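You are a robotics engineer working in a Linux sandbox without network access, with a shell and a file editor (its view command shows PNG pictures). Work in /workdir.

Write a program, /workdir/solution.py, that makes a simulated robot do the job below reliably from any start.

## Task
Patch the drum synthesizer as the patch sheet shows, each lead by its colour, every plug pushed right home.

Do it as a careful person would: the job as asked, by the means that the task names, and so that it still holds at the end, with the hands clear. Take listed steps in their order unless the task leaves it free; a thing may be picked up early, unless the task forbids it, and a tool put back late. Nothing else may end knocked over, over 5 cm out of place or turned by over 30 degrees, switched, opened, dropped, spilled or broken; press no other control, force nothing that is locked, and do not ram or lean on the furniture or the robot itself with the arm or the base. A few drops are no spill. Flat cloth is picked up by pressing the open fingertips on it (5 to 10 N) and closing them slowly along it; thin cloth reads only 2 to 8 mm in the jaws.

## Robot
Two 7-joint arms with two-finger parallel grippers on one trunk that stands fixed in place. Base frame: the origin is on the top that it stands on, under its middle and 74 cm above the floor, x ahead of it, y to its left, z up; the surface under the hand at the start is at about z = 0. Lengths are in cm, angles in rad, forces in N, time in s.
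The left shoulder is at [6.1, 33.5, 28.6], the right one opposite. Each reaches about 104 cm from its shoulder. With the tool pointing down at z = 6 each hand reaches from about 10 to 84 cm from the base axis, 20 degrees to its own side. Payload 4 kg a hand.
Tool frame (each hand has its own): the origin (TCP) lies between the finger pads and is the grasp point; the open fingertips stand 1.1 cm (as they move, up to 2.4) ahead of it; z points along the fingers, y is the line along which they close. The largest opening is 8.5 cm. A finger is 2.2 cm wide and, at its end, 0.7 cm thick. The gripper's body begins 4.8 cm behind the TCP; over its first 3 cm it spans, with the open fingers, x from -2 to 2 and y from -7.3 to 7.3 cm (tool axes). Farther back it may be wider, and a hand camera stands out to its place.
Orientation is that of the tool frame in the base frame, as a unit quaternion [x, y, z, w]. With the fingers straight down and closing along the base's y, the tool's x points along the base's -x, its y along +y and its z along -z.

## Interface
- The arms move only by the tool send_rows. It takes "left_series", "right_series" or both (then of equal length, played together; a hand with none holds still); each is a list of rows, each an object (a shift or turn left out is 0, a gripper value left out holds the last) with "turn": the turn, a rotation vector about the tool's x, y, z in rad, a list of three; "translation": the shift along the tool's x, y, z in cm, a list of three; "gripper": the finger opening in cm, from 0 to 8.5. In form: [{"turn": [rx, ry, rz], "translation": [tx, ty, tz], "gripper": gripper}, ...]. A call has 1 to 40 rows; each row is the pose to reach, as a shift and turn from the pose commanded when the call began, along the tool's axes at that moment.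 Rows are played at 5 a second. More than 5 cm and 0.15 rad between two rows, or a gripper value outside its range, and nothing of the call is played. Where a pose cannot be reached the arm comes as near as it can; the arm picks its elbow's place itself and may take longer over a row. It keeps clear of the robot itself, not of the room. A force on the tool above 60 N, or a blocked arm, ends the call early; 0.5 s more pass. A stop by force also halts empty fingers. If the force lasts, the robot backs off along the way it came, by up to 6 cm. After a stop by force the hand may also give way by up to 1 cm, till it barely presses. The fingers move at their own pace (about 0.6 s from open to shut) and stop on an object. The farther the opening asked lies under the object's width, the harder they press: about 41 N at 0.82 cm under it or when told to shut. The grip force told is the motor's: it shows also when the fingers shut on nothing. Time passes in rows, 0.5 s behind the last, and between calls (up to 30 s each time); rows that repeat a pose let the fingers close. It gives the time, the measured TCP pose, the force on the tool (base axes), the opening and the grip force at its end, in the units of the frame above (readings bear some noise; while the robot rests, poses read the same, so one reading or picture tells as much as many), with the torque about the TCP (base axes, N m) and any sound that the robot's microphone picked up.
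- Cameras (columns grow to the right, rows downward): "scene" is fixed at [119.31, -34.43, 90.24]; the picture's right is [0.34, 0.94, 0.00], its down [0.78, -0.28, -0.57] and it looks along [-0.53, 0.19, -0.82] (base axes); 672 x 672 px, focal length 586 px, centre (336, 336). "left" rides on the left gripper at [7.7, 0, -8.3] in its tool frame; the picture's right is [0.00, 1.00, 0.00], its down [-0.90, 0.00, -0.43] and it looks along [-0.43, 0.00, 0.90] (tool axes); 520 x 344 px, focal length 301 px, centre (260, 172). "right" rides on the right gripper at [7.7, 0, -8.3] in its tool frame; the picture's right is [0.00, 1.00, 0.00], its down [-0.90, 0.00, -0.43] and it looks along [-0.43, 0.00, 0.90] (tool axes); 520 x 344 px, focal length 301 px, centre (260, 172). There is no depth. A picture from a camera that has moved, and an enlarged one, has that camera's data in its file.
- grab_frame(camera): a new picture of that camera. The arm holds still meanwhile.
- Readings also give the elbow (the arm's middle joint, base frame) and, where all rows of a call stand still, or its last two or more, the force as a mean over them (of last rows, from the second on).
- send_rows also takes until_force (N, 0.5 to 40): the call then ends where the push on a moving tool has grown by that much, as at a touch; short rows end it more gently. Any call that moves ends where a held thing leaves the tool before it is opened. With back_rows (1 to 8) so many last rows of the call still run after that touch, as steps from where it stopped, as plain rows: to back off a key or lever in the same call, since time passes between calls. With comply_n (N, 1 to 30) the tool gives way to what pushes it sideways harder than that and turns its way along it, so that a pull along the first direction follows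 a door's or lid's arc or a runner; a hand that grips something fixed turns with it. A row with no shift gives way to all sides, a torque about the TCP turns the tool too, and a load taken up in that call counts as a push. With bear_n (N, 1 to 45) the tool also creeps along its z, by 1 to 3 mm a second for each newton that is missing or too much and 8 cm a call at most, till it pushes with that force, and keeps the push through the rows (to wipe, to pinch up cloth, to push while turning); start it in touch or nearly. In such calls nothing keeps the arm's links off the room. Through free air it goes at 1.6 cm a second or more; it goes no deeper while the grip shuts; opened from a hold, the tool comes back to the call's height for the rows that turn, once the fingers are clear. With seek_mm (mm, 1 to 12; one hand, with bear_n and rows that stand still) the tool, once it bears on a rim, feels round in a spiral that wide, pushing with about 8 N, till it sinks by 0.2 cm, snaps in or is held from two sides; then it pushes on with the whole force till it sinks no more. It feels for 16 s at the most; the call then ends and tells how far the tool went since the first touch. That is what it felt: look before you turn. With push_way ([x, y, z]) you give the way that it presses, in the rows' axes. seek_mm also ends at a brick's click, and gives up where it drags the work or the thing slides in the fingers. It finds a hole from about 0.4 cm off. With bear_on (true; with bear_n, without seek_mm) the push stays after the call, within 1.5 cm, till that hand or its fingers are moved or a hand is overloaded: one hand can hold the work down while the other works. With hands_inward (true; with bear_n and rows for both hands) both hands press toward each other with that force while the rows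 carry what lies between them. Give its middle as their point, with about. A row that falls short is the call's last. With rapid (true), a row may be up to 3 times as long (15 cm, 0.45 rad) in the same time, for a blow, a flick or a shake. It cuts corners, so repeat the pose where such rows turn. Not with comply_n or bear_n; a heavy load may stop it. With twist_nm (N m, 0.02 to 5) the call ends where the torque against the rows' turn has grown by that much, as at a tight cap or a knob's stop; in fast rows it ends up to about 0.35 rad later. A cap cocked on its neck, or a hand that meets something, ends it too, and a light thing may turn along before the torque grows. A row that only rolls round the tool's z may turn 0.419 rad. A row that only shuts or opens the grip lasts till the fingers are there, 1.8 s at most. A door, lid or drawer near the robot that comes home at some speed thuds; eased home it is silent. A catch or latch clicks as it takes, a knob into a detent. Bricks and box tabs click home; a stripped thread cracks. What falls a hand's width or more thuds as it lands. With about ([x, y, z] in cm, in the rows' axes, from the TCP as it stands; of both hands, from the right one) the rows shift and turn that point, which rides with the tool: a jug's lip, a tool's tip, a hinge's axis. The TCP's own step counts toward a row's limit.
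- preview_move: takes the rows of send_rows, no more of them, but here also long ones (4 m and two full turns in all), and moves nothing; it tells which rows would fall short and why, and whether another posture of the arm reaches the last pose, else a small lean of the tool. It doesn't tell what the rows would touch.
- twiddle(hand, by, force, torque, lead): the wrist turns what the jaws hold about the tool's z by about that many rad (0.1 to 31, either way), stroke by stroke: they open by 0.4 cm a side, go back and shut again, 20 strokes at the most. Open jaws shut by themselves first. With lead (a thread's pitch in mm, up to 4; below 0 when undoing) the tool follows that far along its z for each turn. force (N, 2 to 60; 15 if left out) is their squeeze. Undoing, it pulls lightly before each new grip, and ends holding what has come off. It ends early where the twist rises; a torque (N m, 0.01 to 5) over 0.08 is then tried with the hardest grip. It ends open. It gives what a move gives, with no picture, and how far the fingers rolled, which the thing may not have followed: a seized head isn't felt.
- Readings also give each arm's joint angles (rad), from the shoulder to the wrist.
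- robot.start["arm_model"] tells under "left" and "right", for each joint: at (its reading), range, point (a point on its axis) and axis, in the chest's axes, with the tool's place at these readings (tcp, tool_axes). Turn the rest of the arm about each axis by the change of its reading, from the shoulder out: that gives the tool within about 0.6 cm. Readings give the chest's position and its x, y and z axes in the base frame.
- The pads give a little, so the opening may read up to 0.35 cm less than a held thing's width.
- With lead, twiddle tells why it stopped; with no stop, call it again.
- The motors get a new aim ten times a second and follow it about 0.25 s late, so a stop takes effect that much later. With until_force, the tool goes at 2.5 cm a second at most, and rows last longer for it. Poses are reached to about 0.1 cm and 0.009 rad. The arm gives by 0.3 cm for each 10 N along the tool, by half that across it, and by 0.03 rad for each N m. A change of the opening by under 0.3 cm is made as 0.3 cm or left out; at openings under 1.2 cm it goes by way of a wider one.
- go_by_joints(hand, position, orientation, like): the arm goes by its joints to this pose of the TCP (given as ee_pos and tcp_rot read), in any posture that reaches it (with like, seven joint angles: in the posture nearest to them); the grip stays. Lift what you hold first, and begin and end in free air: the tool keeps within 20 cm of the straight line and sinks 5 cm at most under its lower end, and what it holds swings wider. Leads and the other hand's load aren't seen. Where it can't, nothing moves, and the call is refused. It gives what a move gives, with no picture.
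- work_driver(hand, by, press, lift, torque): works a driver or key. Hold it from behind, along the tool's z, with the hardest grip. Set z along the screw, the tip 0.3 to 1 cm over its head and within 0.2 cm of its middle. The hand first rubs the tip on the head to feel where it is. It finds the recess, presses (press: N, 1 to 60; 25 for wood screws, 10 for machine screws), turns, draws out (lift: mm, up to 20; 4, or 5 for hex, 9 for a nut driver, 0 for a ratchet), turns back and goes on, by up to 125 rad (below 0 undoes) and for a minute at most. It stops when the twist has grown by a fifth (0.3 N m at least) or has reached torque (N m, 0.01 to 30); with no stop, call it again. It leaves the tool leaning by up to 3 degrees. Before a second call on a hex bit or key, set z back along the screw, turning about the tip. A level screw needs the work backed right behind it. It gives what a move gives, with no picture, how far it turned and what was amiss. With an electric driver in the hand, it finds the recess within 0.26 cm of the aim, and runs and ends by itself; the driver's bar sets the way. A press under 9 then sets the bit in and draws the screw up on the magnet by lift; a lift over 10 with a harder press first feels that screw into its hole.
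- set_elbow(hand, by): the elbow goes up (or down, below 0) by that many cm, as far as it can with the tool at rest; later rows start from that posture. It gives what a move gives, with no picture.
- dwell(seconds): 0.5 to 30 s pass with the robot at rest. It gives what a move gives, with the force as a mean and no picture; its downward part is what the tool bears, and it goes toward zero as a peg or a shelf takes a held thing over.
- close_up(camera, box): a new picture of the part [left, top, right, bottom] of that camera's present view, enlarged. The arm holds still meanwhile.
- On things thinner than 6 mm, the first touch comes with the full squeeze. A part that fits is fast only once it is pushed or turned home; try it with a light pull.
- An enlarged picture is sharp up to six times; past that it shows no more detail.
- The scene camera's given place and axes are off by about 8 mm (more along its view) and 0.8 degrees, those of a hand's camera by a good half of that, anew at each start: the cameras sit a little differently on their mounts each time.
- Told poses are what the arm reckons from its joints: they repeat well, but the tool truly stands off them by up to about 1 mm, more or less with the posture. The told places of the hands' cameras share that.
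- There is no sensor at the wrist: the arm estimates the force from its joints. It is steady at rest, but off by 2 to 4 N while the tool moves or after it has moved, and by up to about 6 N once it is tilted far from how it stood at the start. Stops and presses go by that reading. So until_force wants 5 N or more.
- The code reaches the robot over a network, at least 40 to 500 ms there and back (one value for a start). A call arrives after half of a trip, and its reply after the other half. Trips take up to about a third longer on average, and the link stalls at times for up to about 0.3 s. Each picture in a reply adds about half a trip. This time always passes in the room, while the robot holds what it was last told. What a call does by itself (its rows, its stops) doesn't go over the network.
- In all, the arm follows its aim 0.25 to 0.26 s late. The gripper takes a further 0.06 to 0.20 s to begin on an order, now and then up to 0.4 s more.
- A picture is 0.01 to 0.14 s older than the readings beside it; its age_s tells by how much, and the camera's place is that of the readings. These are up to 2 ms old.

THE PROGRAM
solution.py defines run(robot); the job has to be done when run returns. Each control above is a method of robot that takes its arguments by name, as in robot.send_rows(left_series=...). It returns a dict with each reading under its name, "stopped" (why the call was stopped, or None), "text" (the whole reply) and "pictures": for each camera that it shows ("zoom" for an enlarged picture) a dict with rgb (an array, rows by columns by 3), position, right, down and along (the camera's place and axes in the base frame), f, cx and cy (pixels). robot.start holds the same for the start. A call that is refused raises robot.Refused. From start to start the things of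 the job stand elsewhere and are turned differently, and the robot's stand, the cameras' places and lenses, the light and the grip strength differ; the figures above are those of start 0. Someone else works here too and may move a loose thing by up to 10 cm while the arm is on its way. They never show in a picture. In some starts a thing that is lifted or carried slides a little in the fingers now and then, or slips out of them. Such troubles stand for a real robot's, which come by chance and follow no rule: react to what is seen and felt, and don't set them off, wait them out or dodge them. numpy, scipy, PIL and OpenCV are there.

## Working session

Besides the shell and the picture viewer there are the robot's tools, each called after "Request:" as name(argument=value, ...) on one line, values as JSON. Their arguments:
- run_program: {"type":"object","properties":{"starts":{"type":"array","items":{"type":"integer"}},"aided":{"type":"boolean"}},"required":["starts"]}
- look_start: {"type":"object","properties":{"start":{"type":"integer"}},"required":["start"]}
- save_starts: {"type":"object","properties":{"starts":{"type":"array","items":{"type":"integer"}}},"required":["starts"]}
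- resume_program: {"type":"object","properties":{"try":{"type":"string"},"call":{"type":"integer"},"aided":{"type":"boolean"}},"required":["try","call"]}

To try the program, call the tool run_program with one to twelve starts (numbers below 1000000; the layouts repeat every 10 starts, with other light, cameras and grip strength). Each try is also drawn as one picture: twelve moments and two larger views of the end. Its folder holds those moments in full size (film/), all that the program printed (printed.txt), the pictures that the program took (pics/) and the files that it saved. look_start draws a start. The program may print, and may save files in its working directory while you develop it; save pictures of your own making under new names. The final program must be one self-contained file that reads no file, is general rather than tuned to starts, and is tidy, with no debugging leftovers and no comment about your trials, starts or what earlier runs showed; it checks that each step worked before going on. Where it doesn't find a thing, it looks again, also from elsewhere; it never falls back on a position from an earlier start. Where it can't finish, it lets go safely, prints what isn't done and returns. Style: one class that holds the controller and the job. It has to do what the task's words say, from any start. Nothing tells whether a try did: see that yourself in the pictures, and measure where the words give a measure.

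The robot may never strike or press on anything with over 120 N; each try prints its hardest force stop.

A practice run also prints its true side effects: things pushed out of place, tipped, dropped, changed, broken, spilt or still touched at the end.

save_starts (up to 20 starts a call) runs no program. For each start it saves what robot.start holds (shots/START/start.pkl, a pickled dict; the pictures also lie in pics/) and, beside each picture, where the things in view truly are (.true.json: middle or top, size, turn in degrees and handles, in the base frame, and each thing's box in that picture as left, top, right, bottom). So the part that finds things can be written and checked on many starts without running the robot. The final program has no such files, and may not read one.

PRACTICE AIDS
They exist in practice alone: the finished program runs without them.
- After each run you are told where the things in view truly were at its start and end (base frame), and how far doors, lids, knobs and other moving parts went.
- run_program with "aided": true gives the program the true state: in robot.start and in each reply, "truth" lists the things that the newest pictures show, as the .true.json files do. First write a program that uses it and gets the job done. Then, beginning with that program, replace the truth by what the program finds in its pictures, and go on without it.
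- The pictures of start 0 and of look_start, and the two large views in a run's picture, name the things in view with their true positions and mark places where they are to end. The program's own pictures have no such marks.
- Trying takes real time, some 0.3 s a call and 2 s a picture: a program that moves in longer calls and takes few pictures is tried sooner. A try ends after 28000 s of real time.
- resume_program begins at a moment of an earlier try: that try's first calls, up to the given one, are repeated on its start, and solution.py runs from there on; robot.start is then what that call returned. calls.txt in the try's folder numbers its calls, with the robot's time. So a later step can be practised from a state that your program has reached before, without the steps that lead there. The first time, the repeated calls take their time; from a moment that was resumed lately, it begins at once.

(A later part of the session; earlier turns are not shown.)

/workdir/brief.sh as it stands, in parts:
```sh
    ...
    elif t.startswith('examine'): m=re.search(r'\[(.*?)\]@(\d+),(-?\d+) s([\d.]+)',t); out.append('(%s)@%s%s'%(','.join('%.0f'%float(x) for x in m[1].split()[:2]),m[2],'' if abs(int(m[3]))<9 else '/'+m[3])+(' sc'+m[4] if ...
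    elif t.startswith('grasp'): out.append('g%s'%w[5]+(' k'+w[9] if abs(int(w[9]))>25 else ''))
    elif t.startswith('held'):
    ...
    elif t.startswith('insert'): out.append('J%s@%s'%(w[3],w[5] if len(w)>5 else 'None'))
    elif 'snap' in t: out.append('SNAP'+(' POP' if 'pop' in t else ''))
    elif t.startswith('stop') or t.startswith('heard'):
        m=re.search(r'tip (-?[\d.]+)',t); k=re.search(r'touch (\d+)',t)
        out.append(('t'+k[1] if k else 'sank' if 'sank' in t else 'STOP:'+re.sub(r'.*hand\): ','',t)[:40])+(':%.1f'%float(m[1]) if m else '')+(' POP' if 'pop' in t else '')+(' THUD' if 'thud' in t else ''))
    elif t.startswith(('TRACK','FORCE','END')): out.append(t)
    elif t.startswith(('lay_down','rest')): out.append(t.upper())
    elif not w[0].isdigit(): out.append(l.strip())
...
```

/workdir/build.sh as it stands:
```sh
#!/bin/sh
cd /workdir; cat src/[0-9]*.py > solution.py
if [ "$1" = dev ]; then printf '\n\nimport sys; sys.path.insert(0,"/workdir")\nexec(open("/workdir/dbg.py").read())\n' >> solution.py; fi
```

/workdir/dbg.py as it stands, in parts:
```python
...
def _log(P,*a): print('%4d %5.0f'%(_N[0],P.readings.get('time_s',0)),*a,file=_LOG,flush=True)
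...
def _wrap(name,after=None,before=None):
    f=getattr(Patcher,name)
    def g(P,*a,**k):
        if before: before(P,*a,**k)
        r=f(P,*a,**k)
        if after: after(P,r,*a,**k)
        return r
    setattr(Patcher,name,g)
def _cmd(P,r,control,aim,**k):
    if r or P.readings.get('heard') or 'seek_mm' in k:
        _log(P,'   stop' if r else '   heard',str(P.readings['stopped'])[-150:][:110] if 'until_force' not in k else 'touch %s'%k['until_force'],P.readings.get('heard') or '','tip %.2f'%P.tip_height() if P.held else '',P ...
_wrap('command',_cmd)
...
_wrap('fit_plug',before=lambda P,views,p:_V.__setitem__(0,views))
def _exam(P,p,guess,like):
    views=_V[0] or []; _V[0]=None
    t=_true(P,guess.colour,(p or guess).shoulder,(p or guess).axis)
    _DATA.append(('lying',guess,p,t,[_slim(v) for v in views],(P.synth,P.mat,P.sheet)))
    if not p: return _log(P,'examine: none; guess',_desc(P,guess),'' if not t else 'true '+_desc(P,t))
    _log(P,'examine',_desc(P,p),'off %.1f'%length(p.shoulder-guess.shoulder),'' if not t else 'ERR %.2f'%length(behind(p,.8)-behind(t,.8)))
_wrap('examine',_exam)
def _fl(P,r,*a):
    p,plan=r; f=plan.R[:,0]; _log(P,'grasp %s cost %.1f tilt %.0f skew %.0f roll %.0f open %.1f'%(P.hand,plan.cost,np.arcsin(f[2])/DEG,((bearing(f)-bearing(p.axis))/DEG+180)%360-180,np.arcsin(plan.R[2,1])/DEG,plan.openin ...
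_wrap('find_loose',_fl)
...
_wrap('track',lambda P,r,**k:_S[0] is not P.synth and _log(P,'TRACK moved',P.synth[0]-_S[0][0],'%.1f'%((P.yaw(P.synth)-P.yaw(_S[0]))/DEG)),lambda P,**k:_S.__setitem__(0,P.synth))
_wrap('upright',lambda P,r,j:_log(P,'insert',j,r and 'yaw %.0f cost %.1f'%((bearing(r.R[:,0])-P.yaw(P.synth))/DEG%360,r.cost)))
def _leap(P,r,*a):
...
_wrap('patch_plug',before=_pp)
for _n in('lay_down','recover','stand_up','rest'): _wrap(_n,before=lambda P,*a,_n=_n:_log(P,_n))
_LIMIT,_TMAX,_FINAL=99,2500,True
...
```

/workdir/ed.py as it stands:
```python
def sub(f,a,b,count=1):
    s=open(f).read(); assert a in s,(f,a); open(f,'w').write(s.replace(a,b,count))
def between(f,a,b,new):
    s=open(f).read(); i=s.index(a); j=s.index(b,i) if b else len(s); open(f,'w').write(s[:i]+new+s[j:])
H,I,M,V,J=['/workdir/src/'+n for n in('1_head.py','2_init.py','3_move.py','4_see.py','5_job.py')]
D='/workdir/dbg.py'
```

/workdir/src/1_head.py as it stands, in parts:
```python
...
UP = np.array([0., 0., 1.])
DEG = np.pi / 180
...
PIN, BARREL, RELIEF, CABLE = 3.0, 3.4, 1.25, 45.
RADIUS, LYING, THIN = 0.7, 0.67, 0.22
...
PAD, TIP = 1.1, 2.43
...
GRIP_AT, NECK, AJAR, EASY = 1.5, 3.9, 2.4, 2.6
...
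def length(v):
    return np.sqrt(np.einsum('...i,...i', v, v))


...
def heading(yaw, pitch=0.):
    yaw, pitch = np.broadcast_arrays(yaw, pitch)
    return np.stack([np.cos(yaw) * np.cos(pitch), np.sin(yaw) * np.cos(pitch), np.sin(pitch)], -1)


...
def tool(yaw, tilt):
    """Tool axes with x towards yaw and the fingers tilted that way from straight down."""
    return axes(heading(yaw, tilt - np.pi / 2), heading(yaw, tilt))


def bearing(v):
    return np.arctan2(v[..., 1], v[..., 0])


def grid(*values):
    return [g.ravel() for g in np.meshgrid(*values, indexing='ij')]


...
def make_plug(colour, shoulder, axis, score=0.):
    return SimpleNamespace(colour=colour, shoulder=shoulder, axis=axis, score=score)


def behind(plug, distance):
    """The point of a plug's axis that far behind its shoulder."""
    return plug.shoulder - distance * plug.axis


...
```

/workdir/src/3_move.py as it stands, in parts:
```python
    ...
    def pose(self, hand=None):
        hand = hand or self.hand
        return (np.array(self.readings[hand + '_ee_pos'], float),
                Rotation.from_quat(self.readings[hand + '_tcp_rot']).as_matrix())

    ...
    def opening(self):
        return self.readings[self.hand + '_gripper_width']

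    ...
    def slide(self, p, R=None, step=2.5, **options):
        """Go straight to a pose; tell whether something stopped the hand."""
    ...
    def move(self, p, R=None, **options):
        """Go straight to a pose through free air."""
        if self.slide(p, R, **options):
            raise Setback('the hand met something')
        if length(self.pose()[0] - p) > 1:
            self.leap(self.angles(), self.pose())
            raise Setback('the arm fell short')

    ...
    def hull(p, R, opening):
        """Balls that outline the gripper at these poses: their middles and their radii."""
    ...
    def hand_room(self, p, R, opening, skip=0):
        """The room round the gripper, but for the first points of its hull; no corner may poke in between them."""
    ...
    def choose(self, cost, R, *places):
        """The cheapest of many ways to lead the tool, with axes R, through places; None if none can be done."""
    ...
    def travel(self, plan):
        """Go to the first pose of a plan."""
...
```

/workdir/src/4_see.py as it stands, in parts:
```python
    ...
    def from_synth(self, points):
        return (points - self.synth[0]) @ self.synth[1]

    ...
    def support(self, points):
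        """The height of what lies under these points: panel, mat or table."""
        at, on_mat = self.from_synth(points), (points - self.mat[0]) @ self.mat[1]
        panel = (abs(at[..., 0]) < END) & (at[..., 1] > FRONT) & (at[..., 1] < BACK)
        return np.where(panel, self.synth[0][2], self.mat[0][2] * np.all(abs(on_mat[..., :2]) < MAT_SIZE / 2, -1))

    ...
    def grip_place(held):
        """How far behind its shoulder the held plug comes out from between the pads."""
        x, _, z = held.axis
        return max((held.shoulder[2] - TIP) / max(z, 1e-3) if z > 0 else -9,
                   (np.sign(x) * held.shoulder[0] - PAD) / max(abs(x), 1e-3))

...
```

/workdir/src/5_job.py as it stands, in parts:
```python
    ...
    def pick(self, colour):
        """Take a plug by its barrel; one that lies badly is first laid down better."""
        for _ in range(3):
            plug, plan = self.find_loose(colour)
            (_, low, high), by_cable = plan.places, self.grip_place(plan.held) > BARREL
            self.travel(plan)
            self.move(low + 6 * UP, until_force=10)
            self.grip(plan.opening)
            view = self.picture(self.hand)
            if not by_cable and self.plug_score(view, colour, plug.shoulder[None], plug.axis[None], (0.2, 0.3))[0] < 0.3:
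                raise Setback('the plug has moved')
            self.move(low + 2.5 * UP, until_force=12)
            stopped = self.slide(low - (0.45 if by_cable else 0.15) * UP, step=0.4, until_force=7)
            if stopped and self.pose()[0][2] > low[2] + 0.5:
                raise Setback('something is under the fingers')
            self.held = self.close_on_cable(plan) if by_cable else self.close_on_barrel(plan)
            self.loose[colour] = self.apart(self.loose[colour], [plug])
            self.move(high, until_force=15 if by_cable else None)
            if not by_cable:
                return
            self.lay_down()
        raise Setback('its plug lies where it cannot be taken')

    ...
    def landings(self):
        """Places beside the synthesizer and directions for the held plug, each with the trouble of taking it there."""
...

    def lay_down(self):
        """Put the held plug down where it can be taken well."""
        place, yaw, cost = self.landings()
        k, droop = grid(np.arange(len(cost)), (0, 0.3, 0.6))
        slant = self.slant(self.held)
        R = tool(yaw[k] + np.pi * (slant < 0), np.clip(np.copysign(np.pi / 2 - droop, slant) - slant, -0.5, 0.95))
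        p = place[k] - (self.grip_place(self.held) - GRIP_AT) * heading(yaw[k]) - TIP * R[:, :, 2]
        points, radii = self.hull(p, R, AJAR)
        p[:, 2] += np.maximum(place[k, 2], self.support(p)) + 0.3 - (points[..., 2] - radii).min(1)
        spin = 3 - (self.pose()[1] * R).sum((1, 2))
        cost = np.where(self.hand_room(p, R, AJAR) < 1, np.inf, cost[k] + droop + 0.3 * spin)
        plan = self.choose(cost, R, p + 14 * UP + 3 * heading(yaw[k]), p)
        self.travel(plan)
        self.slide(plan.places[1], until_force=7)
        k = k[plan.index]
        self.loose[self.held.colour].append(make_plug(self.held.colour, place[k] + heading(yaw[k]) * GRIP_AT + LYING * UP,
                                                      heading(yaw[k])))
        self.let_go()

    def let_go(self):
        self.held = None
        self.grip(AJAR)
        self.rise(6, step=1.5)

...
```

```bash
cd /workdir && cat src/4_see.py
```

```text
    # ------------------------------------------------------------------ synthesizer, mat and sheet

    def picture(self, camera, around=None, span=None):
        """A new picture; enlarged to show span cm about a point if these are given."""
        if span is None:
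            raw = self.robot.grab_frame(camera=camera)['pictures'][camera]
        else:
            whole = self.lens(camera)
            size = np.array(whole.rgb.shape[1::-1], float)
            half = size / 2 * np.clip(span * whole.f / length(around - whole.at) / size.min(), 1 / 6, 1)
            middle = np.clip(project(whole, around), half, size - half)
            box = np.concatenate([middle - half, middle + half])
            raw = self.robot.close_up(camera=camera, box=box.tolist())['pictures']['zoom']
        return self.make_view(camera, raw)

    def make_view(self, camera, raw):
        told = np.array(raw['position'], float), axes(raw['along'], np.array(raw['right'], float))
        view = SimpleNamespace(camera=camera, rgb=np.asarray(raw['rgb'], np.float32) / 255, told=told,
                               f=raw['f'], centre=np.array([raw['cx'], raw['cy']], float), tints={}, inks={})
        view.grey = np.log(view.rgb.mean(-1) + 0.04)
        return self.mounted(view, self.mount_error[camera])

    @staticmethod
    def mounted(view, error):
        """The view, moved by how its camera truly sits on its mount."""
        view.at = view.told[0] + view.told[1] @ error[:3]
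        view.axes = view.told[1] @ Rotation.from_rotvec(error[3:]).as_matrix()
        return view

    def lens(self, camera):
        """The geometry of a camera's whole view as it stands now."""
        view = SimpleNamespace(**vars(self.first_view[camera]))
        if camera in HANDS:
            (p, R), (offset, turned) = self.pose(camera), self.mount[camera]
            view.told = p + R @ offset, R @ turned
        return self.mounted(view, self.mount_error[camera])

    def on_synth(self, points):
        return self.synth[0] + np.asarray(points, float) @ self.synth[1].T

    def from_synth(self, points):
        return (points - self.synth[0]) @ self.synth[1]

    @staticmethod
    def match(view, template, scale, planes, size, method=cv2.TM_CCOEFF_NORMED):
        """Where a template fits best on the given planes: likeness, middle, right and down."""
        best = (-1., None, None, None)
        grey = blur(view.grey, 0.4 * view.f / length(planes[0][0] - view.at) / scale)
        for middle, right, down in planes:
            flat = flatten(view, grey, middle, right, down, size, scale)
            likeness = np.nan_to_num(cv2.matchTemplate(flat, template, method))
            value, place = peak(np.where(abs(likeness - 1) > 1e-3, likeness, 0))
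            shift = (place - (np.array(likeness.shape[::-1]) - 1) / 2) / scale
            if value > best[0]:
                best = value, middle + shift[0] * right + shift[1] * down, right, down
        return best

    def find_synth(self, view, middle, yaws, size, scale):
        """Look for the panel, with its dark band, rings and labels."""
        x, y = np.meshgrid(np.arange(-15.95, 16, 0.1), np.arange(7.75, -7.8, -0.1))
        panel = np.where((abs(x) < 15.7) & (abs(y - 2.6) < 2.3), 0.14, 0.27)
        for jack in JACKS:
            r = np.hypot(x - jack[0], y - jack[1])
            panel = np.where(r < 0.4, 0.08, np.where(r < 0.92, 0.48, panel))
            panel += 0.28 * ((abs(x - jack[0]) < 1.3) & (abs(y - jack[1] + 1.9) < 0.35))
        panel = cv2.resize(panel.astype(np.float32), None, fx=scale / 10, fy=scale / 10, interpolation=cv2.INTER_AREA)
        planes = [(middle, heading(yaw), heading(yaw - np.pi / 2)) for yaw in yaws]
        likeness, middle, right, _ = self.match(view, blur(np.log(panel + 0.04), 0.5), scale, planes, size)
        return likeness, (middle, axes(UP, right))

    def in_relief(self, view):
        """The view with only its fine detail left, all of it equally strong."""
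        scale = view.f / length(self.synth[0] - view.at)
        view.grey = np.tanh((blur(view.grey, 0.15 * scale) - blur(view.grey, scale)) / 0.15)
        return view

    def portray(self, view):
        """Keep a picture of the synthesizer, with less weight on what repeats from jack to jack."""
        right, back, _ = self.synth[1].T
        flat, pitch = flatten(view, self.in_relief(view).grey, self.synth[0], right, -back, (36, 23), 6), 23
        flat = flat - 0.3 * (np.roll(flat, pitch, 1) + np.roll(flat, -pitch, 1))
        self.portrait = flat - flat.mean()

    def track(self, exactly=False):
        """Follow the synthesizer and its mat by the likeness to its portrait; tell whether they have been moved."""
        middle, yaw = self.synth[0], self.yaw(self.synth)
        for span, scale, size, steps in ((None, 3, (66, 53), np.arange(-30, 31, 2.5)),
                                         (45, 6, (39, 26), np.arange(-2, 2.1, 0.25))):
            view = self.in_relief(self.picture('scene', middle, span))
            template = cv2.resize(self.portrait, None, fx=scale / 6, fy=scale / 6, interpolation=cv2.INTER_AREA)
            planes = [(middle, heading(yaw + step), heading(yaw + step - np.pi / 2)) for step in steps * DEG]
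            likeness, middle, right, _ = self.match(view, template / np.sum(template ** 2), scale, planes, size, cv2.TM_CCORR)
            yaw = bearing(right)
            moved = length(middle - self.synth[0]) + 13 * length(right - self.synth[1][:, 0])
            if likeness < 0.2 or (moved < 0.25 and not exactly):
                return False
        self.synth = middle, axes(UP, right)
        if moved > 1:
            self.find_mat(self.picture('scene'))
        return moved > 0.4

    def find_rings(self, view):
        """The jacks that show clearly, each with its pixel."""
        scale, right, down = 14, self.synth[1][:, 0], -self.synth[1][:, 1]
        r = np.hypot(*np.mgrid[-17:18, -17:18]) / scale
        ring, rim = ramp(r, 0.6, 0.7) * ramp(r, 0.96, 0.86), ramp(r, 0.9, 1.0) * ramp(r, 1.22, 1.12)
        kernel = (ring / ring.sum() - rim / rim.sum()).astype(np.float32)
        found = {}
        for index, jack in enumerate(self.on_synth(JACKS)):
            if in_view(view, jack, 1.5 * view.f / length(jack - view.at)):
                flat = flatten(view, view.grey, jack, right, down, (4.5, 4.5), scale)
                answer = cv2.matchTemplate(flat, kernel, cv2.TM_CCORR)
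                value, place = peak(answer)
                shift = (place - (len(answer) - 1) / 2) / scale
                if value > 0.22:
                    found[index] = project(view, jack + shift[0] * right + shift[1] * down)
        return found

    def adjust(self, sightings):
        """Fit the synthesizer's pose and the cameras' mounts to the rings seen; give the scatter in cm."""
        cameras = sorted({view.camera for view, _ in sightings})

        def misfit(x):
            self.synth = x[:3], turn(UP, x[3])
            jacks, out = self.on_synth(JACKS), [[(x[2] - MAT - HEIGHT) / 0.1]]
            for camera, error in zip(cameras, x[4:].reshape(-1, 6)):
                self.mount_error[camera] = error
                out.append(error / np.repeat([0.4, 0.5 * DEG], 3) / (2 if camera == 'scene' else 1))
            for view, rings in sightings:
                seen = jacks[list(rings)]
                off = project(self.mounted(view, self.mount_error[view.camera]), seen) - list(rings.values())
                out.append((off * length(seen - view.at)[:, None] / view.f).ravel() / 0.08)
            return np.concatenate(out)

        start = [*self.synth[0], self.yaw(self.synth), *np.ravel([self.mount_error[c] for c in cameras])]
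        best = least_squares(misfit, start, loss='soft_l1', x_scale='jac').x
        return 0.08 * np.median(abs(misfit(best)[1 + 6 * len(cameras):]))

    @staticmethod
    def yaw(pose):
        return bearing(pose[1][:, 0])

    def find_mat(self, view):
        """Fit the outline of the dark mat that the synthesizer stands on."""
        t = np.linspace(-0.47, 0.47, 16)[:, None]
        normals = np.repeat([[1., 0, 0], [-1, 0, 0], [0, 1, 0], [0, -1, 0]], len(t), 0)
        edge = (normals / 2 + np.tile(t, (4, 1)) * normals[:, [1, 0, 2]]) * [*MAT_SIZE, 0]
        grey, top = blur(view.grey, 0.7), self.synth[0][2] - HEIGHT

        def score(x):
            R, middle = turn(UP, x[:, 2]), np.column_stack([x[:, :2], np.full(len(x), top)])
            shade = lambda out: sample(grey, project(view, middle[:, None] + (edge + out * normals) @ R.mT))
            return sum(np.clip(shade(d) - shade(-d), -0.3, 0.4).mean(1) for d in (0.3, 1., 2.5))

        x, _ = maximise(score, [*self.on_synth([15, 0, 0])[:2], self.yaw(self.synth)], [5, 5, 0.06], self.rng)
        self.mat = np.array([*x[:2], top]), turn(UP, x[2])

    def find_sheet(self, view):
        """Look for the sheet's diagram near the synthesizer; give the colour of each of its marks."""
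        x, y = np.meshgrid(np.arange(-20.75, 20.8, 0.1), np.arange(27.15, 9.2, -0.1))
        paper = np.where((abs(x) < 19.75) & (abs(y - 18.2) < 8.05), 0.33, 0.8)
        for mark in MARKS:
            r = np.hypot(x - mark[0], y - mark[1])
            paper = np.where((r > 0.8) & (r < 1.05), 0.8, paper)
            paper += 0.17 * ((abs(x - mark[0]) < 2.2) & (abs(abs(y - 18) - 6.15) < 0.45) & (abs(y - mark[1]) < 4))
        middle, yaw, lean = self.on_synth([3, 31, 9]), self.yaw(self.synth), SHEET_LEAN
        for scale, size, steps, leans in ((1.5, (90, 60), (8 * DEG, 6.), [0]), (3, (50, 26), (2 * DEG, 1.5), [-1, 0, 1])):
            template = cv2.resize(paper.astype(np.float32), None, fx=scale / 10, fy=scale / 10,
                                  interpolation=cv2.INTER_AREA)
            planes = [(middle + b * steps[1] * unit(middle - view.at), heading(yaw + a * steps[0]),
                       heading(yaw + a * steps[0] - np.pi / 2, lean + c * 3 * DEG - np.pi / 2))
                      for a, b, c in zip(*grid(range(-4, 5), range(-3, 4), leans))]
            likeness, middle, right, down = self.match(view, blur(np.log(template + 0.04), 0.5), scale, planes, size)
            yaw = bearing(right)
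        marks = middle + MARKS[:, :1] * right - (MARKS[:, 1:] - 18.2) * down
        if likeness < 0.6 or not in_view(view, marks).all():
            return None
        foot = at_height(view, project(view, middle + 18.2 * down), 0.)
        self.sheet = foot, axes(UP, right)
        spots = marks[:, None] + 0.3 * np.array([right, -right, down, -down, 0 * right])
        hsv = cv2.cvtColor(np.median(sample(view.rgb, project(view, spots)), 1)[None], cv2.COLOR_RGB2HSV)[0]
        return [None if v < 0.4 * hsv[:, 2].max() else 'white' if s < 0.35 else
                min(HUES, key=lambda colour: abs((h - HUES[colour] + 180) % 360 - 180)) for h, s, v in hsv]

    # ------------------------------------------------------------------ plugs in pictures

    @staticmethod
    def tint(view, colour):
        """How much each pixel looks like the colour; for white, only differences count."""
        if colour not in view.tints:
            rgb = blur(view.rgb, 0.7)
            hue, saturation, value = np.moveaxis(cv2.cvtColor(rgb, cv2.COLOR_RGB2HSV), -1, 0)
            if colour == 'white':
                tint = 2 * np.log(rgb.min(-1) + 0.04) - ramp(saturation, 0.2, 0.5)
            else:
                off = abs((hue - HUES[colour] + 180) % 360 - 180)
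                tint = ramp(off, 40, 22) if colour in ('green', 'blue') else ramp(off, 15, 9)
                low = {'orange': 0.6, 'yellow': 0.48, 'red': 0.45}.get(colour, 0.3)
                tint = tint * ramp(saturation, low, low + 0.18) * ramp(value, 0.08, 0.18)
            view.tints[colour] = tint.astype(np.float32)
        return view.tints[colour]

    @staticmethod
    def contrast(view, image, outline, shoulder, axis, steps):
        """Inside less outside, at each step across each point of the outlines of plugs."""
        ray = unit(shoulder - 1.6 * axis - view.at)
        side, ahead = unit(np.cross(axis, ray)), unit(axis - ray * dot(axis, ray))
        bulge = np.cross(side, axis)
        bulge *= np.sign(dot(bulge, ahead))
        s, r, b, out, on = np.vstack([outline, outline * [1, -1, 1, -1, 1]]).T[..., None]
        points = shoulder[:, None] - s * axis[:, None] + r * side[:, None] + b * bulge[:, None]
        pixels = project(view, points)
        across = 10 * (project(view, points + 0.1 * (out * side[:, None] + on * ahead[:, None])) - pixels)
        differences = [sample(image, pixels - step * across) - sample(image, pixels + step * across) for step in steps]
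        differences = np.hstack(differences)
        return (differences.T * np.tile(in_view(view, points), len(steps)).T).T

    def plug_score(self, view, colour, shoulder, axis, steps=(0.15, 0.3)):
        """How well, from 0 to 1, plugs at these shoulders and axes match a patch of the colour."""
        return np.clip(self.contrast(view, self.tint(view, colour), BODY_OUTLINE, shoulder, axis, steps), -0.3, 1).mean(1)

    def edge_score(self, view, colour, shoulder, axis, steps):
        """How well their outlines lie on edges; this is exact, but only tells near the right place."""
        if colour not in view.inks:
            rgb = blur(view.rgb, 0.6)
            weights = [0, 0, 0.1] if colour == 'white' else np.cos((HUES[colour] - np.array([0, 120, 240])) * DEG)
            view.inks[colour] = np.dstack([rgb @ np.float32(weights), np.log(rgb + 0.06)])
        jumps = self.contrast(view, view.inks[colour], np.vstack([BODY_OUTLINE, PIN_OUTLINE]), shoulder, axis, steps)
        ink, edge = jumps[..., 0], length(jumps[..., 1:])
        on_body = np.resize(np.arange(len(BODY_OUTLINE) + len(PIN_OUTLINE)) < len(BODY_OUTLINE), ink.shape[1])
        return (0.65 * edge / (edge + 0.35) + 0.35 * on_body * ink / (abs(ink) + 0.1)).mean(1)

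    def support(self, points):
        """The height of what lies under these points: panel, mat or table."""
        at, on_mat = self.from_synth(points), (points - self.mat[0]) @ self.mat[1]
        panel = (abs(at[..., 0]) < END) & (at[..., 1] > FRONT) & (at[..., 1] < BACK)
        return np.where(panel, self.synth[0][2], self.mat[0][2] * np.all(abs(on_mat[..., :2]) < MAT_SIZE / 2, -1))

    def inland(self, points):
        """How far points lie behind the mat's front edge; the table ends soon before it."""
        return (points - self.mat[0]) @ self.mat[1][:, 1] + MAT_SIZE[1] / 2

    def spot_plugs(self, view, colour):
        """The loose plugs of a colour that one picture shows, taken to lie level, the clearest first."""
        height, width = view.grey.shape
        scale = view.f / length(at_height(view, [width / 2, height / 2], 1.) - view.at)
        tint = self.tint(view, colour)
        core = blur(tint, 0.35 * scale)
        blob = core - blur(tint, 1.2 * scale)
        reach = 2 * int(0.6 * scale) + 1
        rows, cols = np.nonzero((blob >= cv2.dilate(blob, np.ones((reach, reach)))) & (blob > 0.2))
        pixels = np.column_stack([cols, rows])[np.argsort(-core[rows, cols])] + 0.5
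        middles = at_height(view, pixels, LYING)
        for level in (self.mat[0][2], self.synth[0][2]):
            raised = at_height(view, pixels, level + LYING)
            middles = np.where(self.support(raised)[:, None] >= level, raised, middles)
        found = []
        yaw, back, aside = grid(np.arange(0, 360, 12) * DEG, np.linspace(0.4, 2.9, 6), (-0.2, 0, 0.2))
        for middle in middles[self.may_hold_plug(view, middles, colour)][:25]:
            shoulders = middle + back[:, None] * heading(yaw) + aside[:, None] * heading(yaw + np.pi / 2)
            k = self.plug_score(view, colour, shoulders, heading(yaw), (0.3,)).argmax()
            level = lambda x: (np.column_stack([x[:, :2], np.full(len(x), middle[2])]), heading(x[:, 2]))
            x, score = maximise(lambda x: self.plug_score(view, colour, *level(x)),
                                [*shoulders[k, :2], yaw[k]], [0.2, 0.2, 0.1], self.rng, 4, 100)
            found.append(make_plug(colour, level(x[None])[0][0], heading(x[2]), score))
        cores = [sample(core, project(view, behind(plug, np.array([[[0.8], [2.6]]])))).mean() for plug in found]
        for plug, value in zip(found, cores):
            plug.score -= 0.3 * (max(cores) - value)
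        plugs = []
        for plug in sorted(found, key=lambda plug: -plug.score):
            if plug.score > 0.4 and all(length(behind(plug, 1.6) - behind(other, 1.6)) > 1.2 for other in plugs):
                plugs.append(plug)
        return plugs

    def fit_plug(self, views, plug):
        """The place and direction of a plug that fit several pictures, from its outline in the first."""
        def score(x, measure, steps):
            shoulder, axis = x[:, :3], heading(x[:, 3], x[:, 4])
            lowest = shoulder[:, 2] + np.minimum(PIN * axis[:, 2] + 0.4, np.minimum(-BARREL * axis[:, 2], 0)) - LYING
            gap = lowest - self.support(shoulder - axis)
            likeness = np.mean([measure(view, plug.colour, shoulder, axis, steps) for view in views], 0)
            return likeness - 0.1 * abs(x[:, 4]) - 0.15 * abs(np.clip(gap, -2, 0.4))

        ray = unit(plug.shoulder - views[0].at)
        depth, slant = grid(np.arange(-8, 7, 0.3), np.arange(-60, 61, 12) * DEG)
        axis = turn(unit(np.cross(ray, plug.axis)), slant) @ plug.axis
        x = np.column_stack([plug.shoulder + depth[:, None] * ray, bearing(axis), np.arcsin(axis[:, 2])])
        x = x[score(x, self.plug_score, (0.15, 0.3)).argmax()]
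        spread = np.array([0.2, 0.2, 0.3, 0.06, 0.12])
        x, value = maximise(lambda x: score(x, self.plug_score, (0.2, 0.3)), x, spread, self.rng, 5, 200)
        x, edges = maximise(lambda x: score(x, self.edge_score, (0.06, 0.12, 0.2)), x, spread * 0.7, self.rng, 9, 200)
        return make_plug(plug.colour, x[:3], heading(x[3], x[4]), value / 2 + edges)

    def ridge(self, view, colour, points):
        """How clearly, from 0 to 1, a cable of the colour shows at each of these points."""
        if (colour, 'ridge') not in view.tints:
            tint, scale = self.tint(view, colour), view.f / length(points[0] - view.at)
            view.tints[colour, 'ridge'] = np.tanh(np.maximum(blur(tint, 0.15 * scale) - blur(tint, scale), 0) / 0.4)
        return sample(view.tints[colour, 'ridge'], project(view, points[:, None]))[:, 0] * in_view(view, points)

    def follow(self, views, plug):
        """Points of a plug's cable, 1 cm apart from the plug on, as far as all the pictures show it."""
        paths, ways, scores = behind(plug, BARREL + RELIEF)[None, None], -plug.axis[None], np.zeros(1)
        best = 0., paths[0]
        for _ in range(14):
            parent = np.arange(4000) % len(paths)
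            bend = self.rng.normal(0, 0.25, (len(parent), 3))
            ways = unit(ways[parent] + bend)
            points = paths[parent, -1] + ways
            seen = np.min([self.ridge(view, plug.colour, points) for view in views], 0)
            height = points[:, 2] - self.support(points) - THIN
            scores = scores[parent] + seen - 0.25 - 0.4 * length(bend) ** 2 - np.maximum(-height, 0.02 * height)
            order = np.argsort(-scores)
            keep = order[np.sort(np.unique(np.round(points[order] / 0.15), axis=0, return_index=True)[1])[:200]]
            paths, ways, scores = np.hstack([paths[parent[keep]], points[keep, None]]), ways[keep], scores[keep]
            best = max(best, (scores[0], paths[0]), key=lambda pair: pair[0])
        return best[1]

    def overhang(self, view, colour):
        """Where a cable of the colour runs off the front of the mat, if it does."""
        line = self.mat[0] * [1, 1, 0] + np.column_stack(grid(np.arange(-45, 25, 0.2), -MAT_SIZE[1] / 2 - 2, 0.5)) @ self.mat[1].T
        seen = self.ridge(view, colour, line) * self.may_hold_plug(view, line, colour)
        return line[seen.argmax()] if seen.max() > 0.45 else None

    def stands_in(self, view, colour, jack):
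        """How much it looks as if a plug of the colour stood in a jack, home or not."""
        shoulder = self.on_synth(JACKS[jack]) + np.arange(-0.2, 2.6, 0.1)[:, None] * UP
        axis = np.broadcast_to(-UP, shoulder.shape)
        return np.max(self.plug_score(view, colour, shoulder, axis) / 2
                      + self.edge_score(view, colour, shoulder, axis, (0.06, 0.12, 0.2)))

    def lies_free(self, view, plugs):
        """Whether a lead shows unbroken from one plug to the other, with no other lead across it."""
        tint, scale = self.tint(view, plugs[0].colour), view.f / length(plugs[0].shoulder - view.at)
        _, parts = cv2.connectedComponents(np.uint8(tint - blur(tint, 1.5 * scale) > 0.25))
        ends = sample(np.float32(parts), np.floor(project(view, np.array([[behind(plug, 2) for plug in plugs]]))) + 0.5)
        return ends.min() == ends.max() > 0

    def fit_held(self, expected, play=0.4):
        """The plug between the fingers, in the tool frame; it may have slid from where it is expected by about play."""
        def unpack(x):
            axis = np.stack([np.sin(x[:, 0]), 0 * x[:, 0], np.cos(x[:, 0])], -1)
            return pinch + x[:, 1:2] * axis + x[:, 2:3] * np.cross([0, 1, 0], axis) + x[:, 3:] * [0, 1, 0], axis

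        def score(x, steps):
            shoulder, axis = unpack(x)
            doubt = np.hypot(length((x - [slant, place, 0, 0]) / [0.15, play, 0.2, 0.3]), 1)
            return self.edge_score(view, expected.colour, p + shoulder @ R.T, axis @ R.T, steps) - 0.022 * doubt

        (p, R), slant, place = self.pose(), self.slant(expected), self.grip_place(expected)
        pinch, view = behind(expected, place), self.picture(self.hand, p + R @ [0.5, 0, TIP], 10 + play)
        x = np.column_stack(grid(slant + np.arange(-36, 37, 6) * DEG, place + np.arange(-3, 3.6, 0.12), (-0.4, 0, 0.4), [0]))
        x = x[score(x, (0.08, 0.16)).argmax()]
        x, value = maximise(lambda x: score(x, (0.03, 0.06, 0.12)), x, [0.1, 0.2, 0.25, 0.05], self.rng, 10, 200)
        shoulder, axis = unpack(x[None])
        return make_plug(expected.colour, shoulder[0], axis[0], value)

    @staticmethod
    def slant(held):
        """The angle from the fingers to the held plug, towards the camera's side."""
        return np.arctan2(held.axis[0], held.axis[2])

    @staticmethod
    def grip_place(held):
        """How far behind its shoulder the held plug comes out from between the pads."""
        x, _, z = held.axis
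        return max((held.shoulder[2] - TIP) / max(z, 1e-3) if z > 0 else -9,
                   (np.sign(x) * held.shoulder[0] - PAD) / max(abs(x), 1e-3))

    def may_hold_plug(self, view, points, colour):
        """False far from the work, and where the sheet, an arm or a seated plug of this colour shows."""
        at = self.from_synth(points)
        good = (abs(at[:, 0]) < 65) & (at[:, 1] > -30) & (at[:, 1] < 55)
        way = points[:, None] + np.linspace(0, 1, 150)[:, None] * (view.at - points)[:, None]
        good &= self.sheet_distance(way).min(1) > 0.3
        if view.camera == 'scene':
            good &= rod_distance(way, self.links(HANDS[0]) + self.links(HANDS[1])).min(1) > -1
        for jack in self.seated.intersection(self.patch.get(colour, ())):
            good &= length(way - self.on_synth(JACKS[jack]) - 1.8 * UP).min(1) > 1.8
        return good

    def sheet_distance(self, points):
        at = (points - self.sheet[0]) @ self.sheet[1]
        sin, cos = np.sin(SHEET_LEAN), np.cos(SHEET_LEAN)
        block = box_distance(at, [-SHEET_SIZE[0] / 2, 0, -5], [SHEET_SIZE[0] / 2, 17, SHEET_SIZE[1] * cos])
        return np.maximum(block, at[..., 2] * sin - at[..., 1] * cos)
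```

```bash
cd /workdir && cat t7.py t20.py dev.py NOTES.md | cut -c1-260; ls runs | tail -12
```

```text
from dev import *
W=pickle.load(open('/tmp/world.pkl','rb'))
def world(s):
    P=fake(s); P.synth,P.mat,P.sheet=W[s]
    T=truth(s); P.patch={'red':[0,13],'blue':[1,10],'yellow':[2,12],'white':[3,11],'orange':[4,14],'green':[5,15]}
    P.loose={c:[p for p in T if p.colour==c] for c in P.patch}
    P.readings=dict(P.readings)
    for h in HANDS: setq(P,h,np.array([0,*REST,1.57]))
    P.hand=min(HANDS,key=lambda h:length(P.arms[h].shoulder-P.synth[0]))
    return P,T
def setq(P,h,q):
    p,R,_=P.forward(q,h); P.readings[h+'_joint angles']=q; P.readings[h+'_ee_pos']=p; P.readings[h+'_tcp_rot']=Rotation.from_matrix(R).as_quat(); P.readings[h+'_gripper_width']=2.4
G=grid(np.array([0,12,18,24,30,37,44,51,57]),np.arange(-30,31,7.5),np.array([-60,-35,-16,-8,0,8,16,35,60]))
if __name__=='__main__':
  for s in range(10):
    P,T=world(s); out=[]; t=time.time()
    for p in sorted(T,key=lambda p:(p.colour,P.to_synth(p.shoulder))):
        pl=P.grasp(p)
        out.append(p.colour[0]+(' --' if not pl else ' %.1f'%pl.cost+('' if pl.cost<1.5 else '(%d,%d,%d)'%tuple(g[pl.index] for g in G))))
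    print(s,P.hand,' | '.join(out),'%.1fs'%((time.time()-t)/len(T)))
from dev import *
from t7 import world,setq
class Done(Exception): pass
def stop(plan): raise Done(plan)
for s in (1,9,4,7,8,0,6):
    P,T=world(s); out=[]
    for p in sorted(T,key=lambda p:(p.colour,P.to_synth(p.shoulder))):
        for h in HANDS: setq(P,h,np.array([0,*REST,1.57]))
        P.held=None; pl=P.grasp(p)
        if pl and pl.cost<EASY: continue
        p.cable=behind(p,BARREL+RELIEF+np.arange(13.)[:,None]); p.cable[:,2]=P.support(p.cable)+np.interp(np.arange(13),(0,5),(0.67,0.22))
        t=time.time(); pl=P.nip(p); d='%s%s'%(p.colour[0],P.from_synth(p.shoulder)[:2].round())
        if not pl: out.append(d+' NONE'); continue
        f=pl.R[:,0]; d+=' c%.1f t%.0f k%.0f d%.0f'%(pl.cost,np.arcsin(f[2])/DEG,((bearing(f)-bearing(p.axis))/DEG+180)%360-180,P.grip_place(pl.held))
        setq(P,P.hand,pl.q); P.held=pl.held; P.loose[p.colour]=P.apart(P.loose[p.colour],[p]); P.travel=stop
        try: P.lay_down()
        except Done as e:
            l=e.args[0]
            if l:
                a=heading(bearing(l.R[:,0])+np.pi*(P.slant(P.held)<0)); sh=l.places[1]+TIP*l.R[:,2]+P.grip_place(P.held)*a; sh[2]=P.support(sh)+LYING
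                q=make_plug(p.colour,sh,a); g=P.grasp(q)
                d+=' -> %s@%.0f t%.0f c%.1f regrasp %s'%(P.from_synth(sh)[:2].round(),(bearing(a)-P.yaw(P.synth))/DEG%360,np.arcsin(l.R[2,0])/DEG,l.cost,g and '%.1f'%g.cost)
            else: d+=' -> NOLAY'
        P.loose[p.colour].append(p); out.append(d+' %.1fs'%(time.time()-t))
    print(s,'\n  '.join(out))
import sys,json,glob,pickle,time,cv2,numpy as np
sys.path.insert(0,'/workdir')
import solution as S
from solution import *
np.set_printoptions(precision=2,suppress=True,linewidth=170)
def raw(f):
    d=json.load(open(f.replace('.png','.json'))); d['rgb']=cv2.imread(f)[:,:,::-1].copy(); return d
def fake(s):
    class R:
        class Refused(Exception): pass
    R.start=pickle.load(open(f'/workdir/shots/{s%20}/start.pkl','rb')); return Patcher(R)
def truth(s):
    T={}
    for k in (s%10,s%10+10):
        for c in ('scene','left','right'):
            for t in json.load(open(f'/workdir/shots/{k}/pics/000_{c}.true.json'))['things']:
                if 'plug' in t['name']: T[(t['name'].split()[0],tuple(np.round(t['centre'],0)))]=t
    return [SimpleNamespace(colour=k[0],axis=heading((t['yaw']-90)*DEG),shoulder=np.array(t['centre'])+0.8*heading((t['yaw']-90)*DEG),score=1) for k,t in T.items()]
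def img(view): return np.ascontiguousarray((view.rgb[:,:,::-1]*255).astype(np.uint8))
def line(im,view,P,col=(0,255,255),closed=False): cv2.polylines(im,[np.round((project(view,np.array(P))-0.5)*8).astype(np.int32)],closed,col,1,cv2.LINE_AA,3)
def tile(ims,cols,scale=1,out='/tmp/m.png'):
    ims=[cv2.resize(i,None,fx=scale,fy=scale,interpolation=cv2.INTER_AREA) for i in ims]
    h=max(i.shape[0] for i in ims); w=max(i.shape[1] for i in ims); M=np.zeros((h*((len(ims)+cols-1)//cols),w*cols,3),np.uint8)
    for k,i in enumerate(ims): M[k//cols*h:k//cols*h+i.shape[0],k%cols*w:k%cols*w+i.shape[1]]=i
    cv2.imwrite(out,M)
def mkview(d):
    v=SimpleNamespace(**d); v.rgb=d['rgb'].astype(np.float32)/255; v.tints={}; v.inks={}; v.grey=np.log(v.rgb.mean(-1)+0.04); return v
def data(pat):
    out=[]
    for f in sorted(glob.glob(f'/workdir/runs/{pat}/data.pkl')): out+=[(f.split('/')[-2],)+d for d in pickle.load(open(f,'rb'))]
    return out
def strip(v,p,image=None,scale=40):
    ray=unit(p.shoulder-v.at); side=unit(np.cross(p.axis,ray))
    return flatten(v,v.rgb if image is None else image,behind(p,1.0),side,-p.axis,(3.5,9.5),scale)
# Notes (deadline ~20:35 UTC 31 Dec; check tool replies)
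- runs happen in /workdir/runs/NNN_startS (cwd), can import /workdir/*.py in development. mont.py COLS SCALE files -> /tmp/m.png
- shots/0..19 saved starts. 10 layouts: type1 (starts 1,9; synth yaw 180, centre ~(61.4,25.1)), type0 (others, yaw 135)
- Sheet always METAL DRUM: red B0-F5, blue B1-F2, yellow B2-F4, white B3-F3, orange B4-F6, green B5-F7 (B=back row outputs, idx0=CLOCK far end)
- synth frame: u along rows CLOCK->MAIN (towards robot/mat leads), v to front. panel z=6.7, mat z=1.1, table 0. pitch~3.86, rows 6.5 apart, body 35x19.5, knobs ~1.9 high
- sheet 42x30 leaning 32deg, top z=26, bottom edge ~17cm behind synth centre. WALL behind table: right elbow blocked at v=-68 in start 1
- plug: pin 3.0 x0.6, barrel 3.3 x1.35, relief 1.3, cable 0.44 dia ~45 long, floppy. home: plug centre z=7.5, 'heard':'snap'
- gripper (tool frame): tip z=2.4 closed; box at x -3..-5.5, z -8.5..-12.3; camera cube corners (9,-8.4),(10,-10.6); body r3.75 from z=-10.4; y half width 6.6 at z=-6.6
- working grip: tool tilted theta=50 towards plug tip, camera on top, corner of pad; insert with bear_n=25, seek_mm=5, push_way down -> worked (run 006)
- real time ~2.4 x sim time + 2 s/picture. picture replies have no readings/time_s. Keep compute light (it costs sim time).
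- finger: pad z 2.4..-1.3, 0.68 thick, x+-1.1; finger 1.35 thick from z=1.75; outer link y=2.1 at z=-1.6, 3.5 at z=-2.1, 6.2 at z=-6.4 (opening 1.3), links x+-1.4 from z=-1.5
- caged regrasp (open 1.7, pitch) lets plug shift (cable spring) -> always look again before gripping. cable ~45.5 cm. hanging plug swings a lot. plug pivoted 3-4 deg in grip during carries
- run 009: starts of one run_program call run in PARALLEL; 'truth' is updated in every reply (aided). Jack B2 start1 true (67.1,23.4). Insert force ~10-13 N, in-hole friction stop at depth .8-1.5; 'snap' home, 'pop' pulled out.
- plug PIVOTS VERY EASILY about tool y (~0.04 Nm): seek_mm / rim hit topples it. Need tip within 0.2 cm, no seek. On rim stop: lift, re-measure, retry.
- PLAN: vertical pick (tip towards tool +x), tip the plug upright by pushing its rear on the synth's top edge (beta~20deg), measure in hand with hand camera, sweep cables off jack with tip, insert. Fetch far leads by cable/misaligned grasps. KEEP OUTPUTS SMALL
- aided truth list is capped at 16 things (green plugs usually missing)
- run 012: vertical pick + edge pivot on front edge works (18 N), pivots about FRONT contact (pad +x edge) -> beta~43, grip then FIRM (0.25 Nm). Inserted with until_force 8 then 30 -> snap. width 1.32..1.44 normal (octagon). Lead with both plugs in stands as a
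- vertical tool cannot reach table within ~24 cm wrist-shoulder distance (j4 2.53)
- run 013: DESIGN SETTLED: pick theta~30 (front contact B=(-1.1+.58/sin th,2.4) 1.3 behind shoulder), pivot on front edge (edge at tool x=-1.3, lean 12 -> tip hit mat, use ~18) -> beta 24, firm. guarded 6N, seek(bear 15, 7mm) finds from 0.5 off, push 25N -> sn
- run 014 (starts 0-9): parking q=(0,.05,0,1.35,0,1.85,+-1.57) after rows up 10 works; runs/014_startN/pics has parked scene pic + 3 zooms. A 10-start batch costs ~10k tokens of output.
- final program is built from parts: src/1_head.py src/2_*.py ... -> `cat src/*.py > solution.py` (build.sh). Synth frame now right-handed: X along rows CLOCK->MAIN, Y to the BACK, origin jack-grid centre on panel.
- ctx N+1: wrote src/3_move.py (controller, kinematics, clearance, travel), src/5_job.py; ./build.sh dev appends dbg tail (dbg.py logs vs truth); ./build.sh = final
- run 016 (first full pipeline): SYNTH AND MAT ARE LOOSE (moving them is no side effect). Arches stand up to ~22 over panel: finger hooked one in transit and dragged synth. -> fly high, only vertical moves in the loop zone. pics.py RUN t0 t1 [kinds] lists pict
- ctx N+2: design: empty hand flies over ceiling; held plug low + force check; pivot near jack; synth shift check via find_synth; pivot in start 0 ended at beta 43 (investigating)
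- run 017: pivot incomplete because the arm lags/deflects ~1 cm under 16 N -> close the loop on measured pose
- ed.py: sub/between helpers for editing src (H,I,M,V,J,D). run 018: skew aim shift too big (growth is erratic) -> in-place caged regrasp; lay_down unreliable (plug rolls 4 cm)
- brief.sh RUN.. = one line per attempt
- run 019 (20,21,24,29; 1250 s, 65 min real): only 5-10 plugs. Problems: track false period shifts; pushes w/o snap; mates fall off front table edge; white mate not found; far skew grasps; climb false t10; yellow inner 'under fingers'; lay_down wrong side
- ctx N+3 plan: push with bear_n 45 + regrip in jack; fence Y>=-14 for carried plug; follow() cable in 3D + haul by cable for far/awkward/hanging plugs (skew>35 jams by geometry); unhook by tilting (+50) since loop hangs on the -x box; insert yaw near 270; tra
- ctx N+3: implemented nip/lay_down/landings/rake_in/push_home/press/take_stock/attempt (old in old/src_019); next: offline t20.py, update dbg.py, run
014_start9
015_start0
016_start0
016_start1
016_start4
016_start5
017_start0
018_start1
019_start20
019_start21
019_start24
019_start29
```

```bash
cd /workdir && python3 - <<'EOF'
from ed import *
sub(J,"""            self.move(high, until_force=15 if by_cable else None)
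            if not by_cable:
                return
            self.lay_down()""","""            if not by_cable:
                return self.move(high)
            self.move(high, until_force=15)
            self.lay_down()""")
between(J,"    def lay_down(self):","    def let_go(self):",'''    def lay_down(self):
        """Put the held plug down where it can be taken well; one that dangles is drawn along till it lies."""
        place, yaw, cost = self.landings()
        slant, reach = self.slant(self.held), self.grip_place(self.held)
        k, droop = grid(np.arange(len(cost)), (0, 0.3, 0.6, -0.5, -1) if reach > BARREL + RELIEF else (0, 0.3, 0.6))
        R = tool(yaw[k] + np.pi * (slant < 0), np.clip(np.copysign(np.pi / 2 - droop, slant) - slant, -0.5, 0.95))
        p = place[k] - (reach - GRIP_AT) * heading(yaw[k]) - TIP * R[:, :, 2]
        points, radii = self.hull(p, R, AJAR)
        p[:, 2] += np.maximum(place[k, 2], self.support(p)) + 0.3 - (points[..., 2] - radii).min(1)
        spin = 3 - (self.pose()[1] * R).sum((1, 2))
        cost = np.where(self.hand_room(p, R, AJAR) < 1, np.inf, cost[k] + abs(droop) + 0.3 * spin)
        plan = self.choose(cost, R, p + max(14, reach + PIN + 2) * UP + (reach + 1) * heading(yaw[k]), p)
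        self.travel(plan)
        self.slide(plan.places[1], until_force=7)
        k = k[plan.index]
        self.loose[self.held.colour].append(make_plug(self.held.colour, place[k] + heading(yaw[k]) * GRIP_AT + LYING * UP,
                                                      heading(yaw[k])))
        self.let_go()

''')
# dbg
sub(D,"def _exam(P,p,guess,like):","def _exam(P,p,guess):")
sub(D,"""'' if not t else 'ERR %.2f'%length(behind(p,.8)-behind(t,.8)))""","""'cable %d'%len(p.cable),'' if not t else 'ERR %.2f'%length(behind(p,.8)-behind(t,.8)))""")
sub(D,"_log(P,'grasp %s cost %.1f","_log(P,'grasp %s cost %.1f")
sub(D,"plan.opening),'q',plan.q.round(1))","plan.opening),'at %.0f'%P.grip_place(plan.held),'q',plan.q.round(1))")
sub(D,"lambda P,r,j:_log(P,'insert',j","lambda P,r,j,h:_log(P,'insert',j")
sub(D,"'seek_mm' in k:","'bear_n' in k:")
sub(D,"_log(P,'   stop' if r else '   heard',","_log(P,'   bear%d'%k['bear_n'] if 'bear_n' in k else '   stop' if r else '   heard',")
sub(D,"for _n in('lay_down','recover','stand_up','rest'):","_wrap('close_on_cable',lambda P,r,pl:_log(P,'nipped w%.2f'%P.opening()))\n_wrap('take_stock',lambda P,r:_log(P,'STOCK',len(P.seated),P.snapped))\n_wrap('let_go',before=lambda P:_log(P,'letgo',P.from_synth(P.pose()[0]).round(0),'%.0f'%((bearing(P.pose()[1][:,0])-P.yaw(P.synth))/DEG%360)))\nfor _n in('lay_down','stand_up','rest','press','rake_in'):")
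sub('brief.sh',"""out.append('g%s'%w[5]+""","""out.append(('g%s' if int(w[15])<4 else 'NIP%s')%w[5]+""")
sub('brief.sh',"""    elif t.startswith('stop') or t.startswith('heard'):""","""    elif t.startswith('bear'): m=re.search(r'tip (-?[\\d.]+)',t); out.append('B%s:%s'%(w[2][4:],m and m[1])+(' POP' if 'pop' in t else ''))
    elif t.startswith('stop') or t.startswith('heard'):""")
sub('brief.sh',"('TRACK','FORCE','END')","('TRACK','FORCE','END','STOCK','nipped')")
sub('brief.sh',"('lay_down','rest')","('lay_down','rest','press','rake')")
sub('brief.sh',"out.append('SNAP'+","out.append('SNAP'+(w[2][4:] if t.startswith('bear') else '')+")
EOF
./build.sh && timeout 500 python3 t20.py
```

```text
1 b[ 45. -11.] c1.7 t60 k20 d7 -> [38.  1.]@324 t54 c3.6 regrasp 0.3 0.3s
  o[-39.   1.] c2.2 t50 k-40 d7 -> [-40.   8.]@180 t50 c2.1 regrasp 0.5 0.4s
  r[-22.   6.] c4.2 t30 k-60 d10 -> [-32.  -9.]@156 t54 c5.8 regrasp 0.4 0.4s
  r[-27.   6.] c4.2 t40 k-60 d8 -> [-32.  -9.]@156 t40 c4.8 regrasp 0.5 0.5s
  w[-37.  16.] c6.0 t60 k-130 d7 -> NOLAY 0.7s
  w[-41.  17.] c8.2 t60 k-110 d7 -> NOLAY 0.8s
  y[ 20. -11.] c3.3 t60 k-30 d7 -> [27.  0.]@252 t54 c3.9 regrasp 0.6 0.3s
9 b[ 46. -11.] c1.7 t60 k20 d7 -> [39.  0.]@324 t54 c4.6 regrasp 0.4 0.3s
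  o[-23.   9.] c4.5 t40 k-60 d7 -> [-28. -10.]@132 t54 c6.9 regrasp 0.7 0.4s
  o[-27.   9.] c4.6 t40 k-140 d7 -> NOLAY 0.5s
  r[-23.  -3.] c8.4 t20 k-130 d7 -> NOLAY 0.6s
  r[-27.  -3.] c3.8 t40 k-60 d7 -> [-28. -10.]@156 t40 c4.8 regrasp 0.5 0.4s
  w[-35.  -7.] c5.1 t50 k-70 d7 -> [-32. -11.]@180 t33 c3.7 regrasp 0.3 0.7s
  w[-39.  -7.] c6.8 t60 k-120 d7 -> NOLAY 0.7s
4 o[-32.   7.] c4.3 t60 k-50 d12 -> NOLAY 0.5s
  o[-36.   6.] c5.1 t40 k-70 d7 -> [-36.  -5.]@226 t54 c3.8 regrasp 0.4 0.6s
  r[-21.   7.] c0.9 t20 k0 d7 -> [-36.  -5.]@226 t54 c5.3 regrasp 0.6 0.3s
  w[-24.  -3.] c5.1 t40 k-60 d15 -> NOLAY 0.4s
  w[-28.  -5.] c5.9 t50 k-60 d7 -> [-36.  -5.]@226 t50 c2.5 regrasp 0.6 0.5s
7 r[-18.   7.] c0.8 t20 k10 d7 -> [-27.   6.]@274 t20 c4.0 regrasp 2.4 0.3s
8 y[ 20. -10.] c5.2 t60 k-60 d7 -> [ 32. -11.]@226 t54 c3.1 regrasp 0.6 0.2s
0 y[ 20. -12.] c3.4 t60 k-30 d7 -> [ 32. -12.]@225 t54 c3.4 regrasp 0.6 0.3s
6 y[ 20. -11.] c3.4 t60 k-40 d7 -> [ 31. -12.]@224 t54 c3.2 regrasp 0.6 0.3s
```

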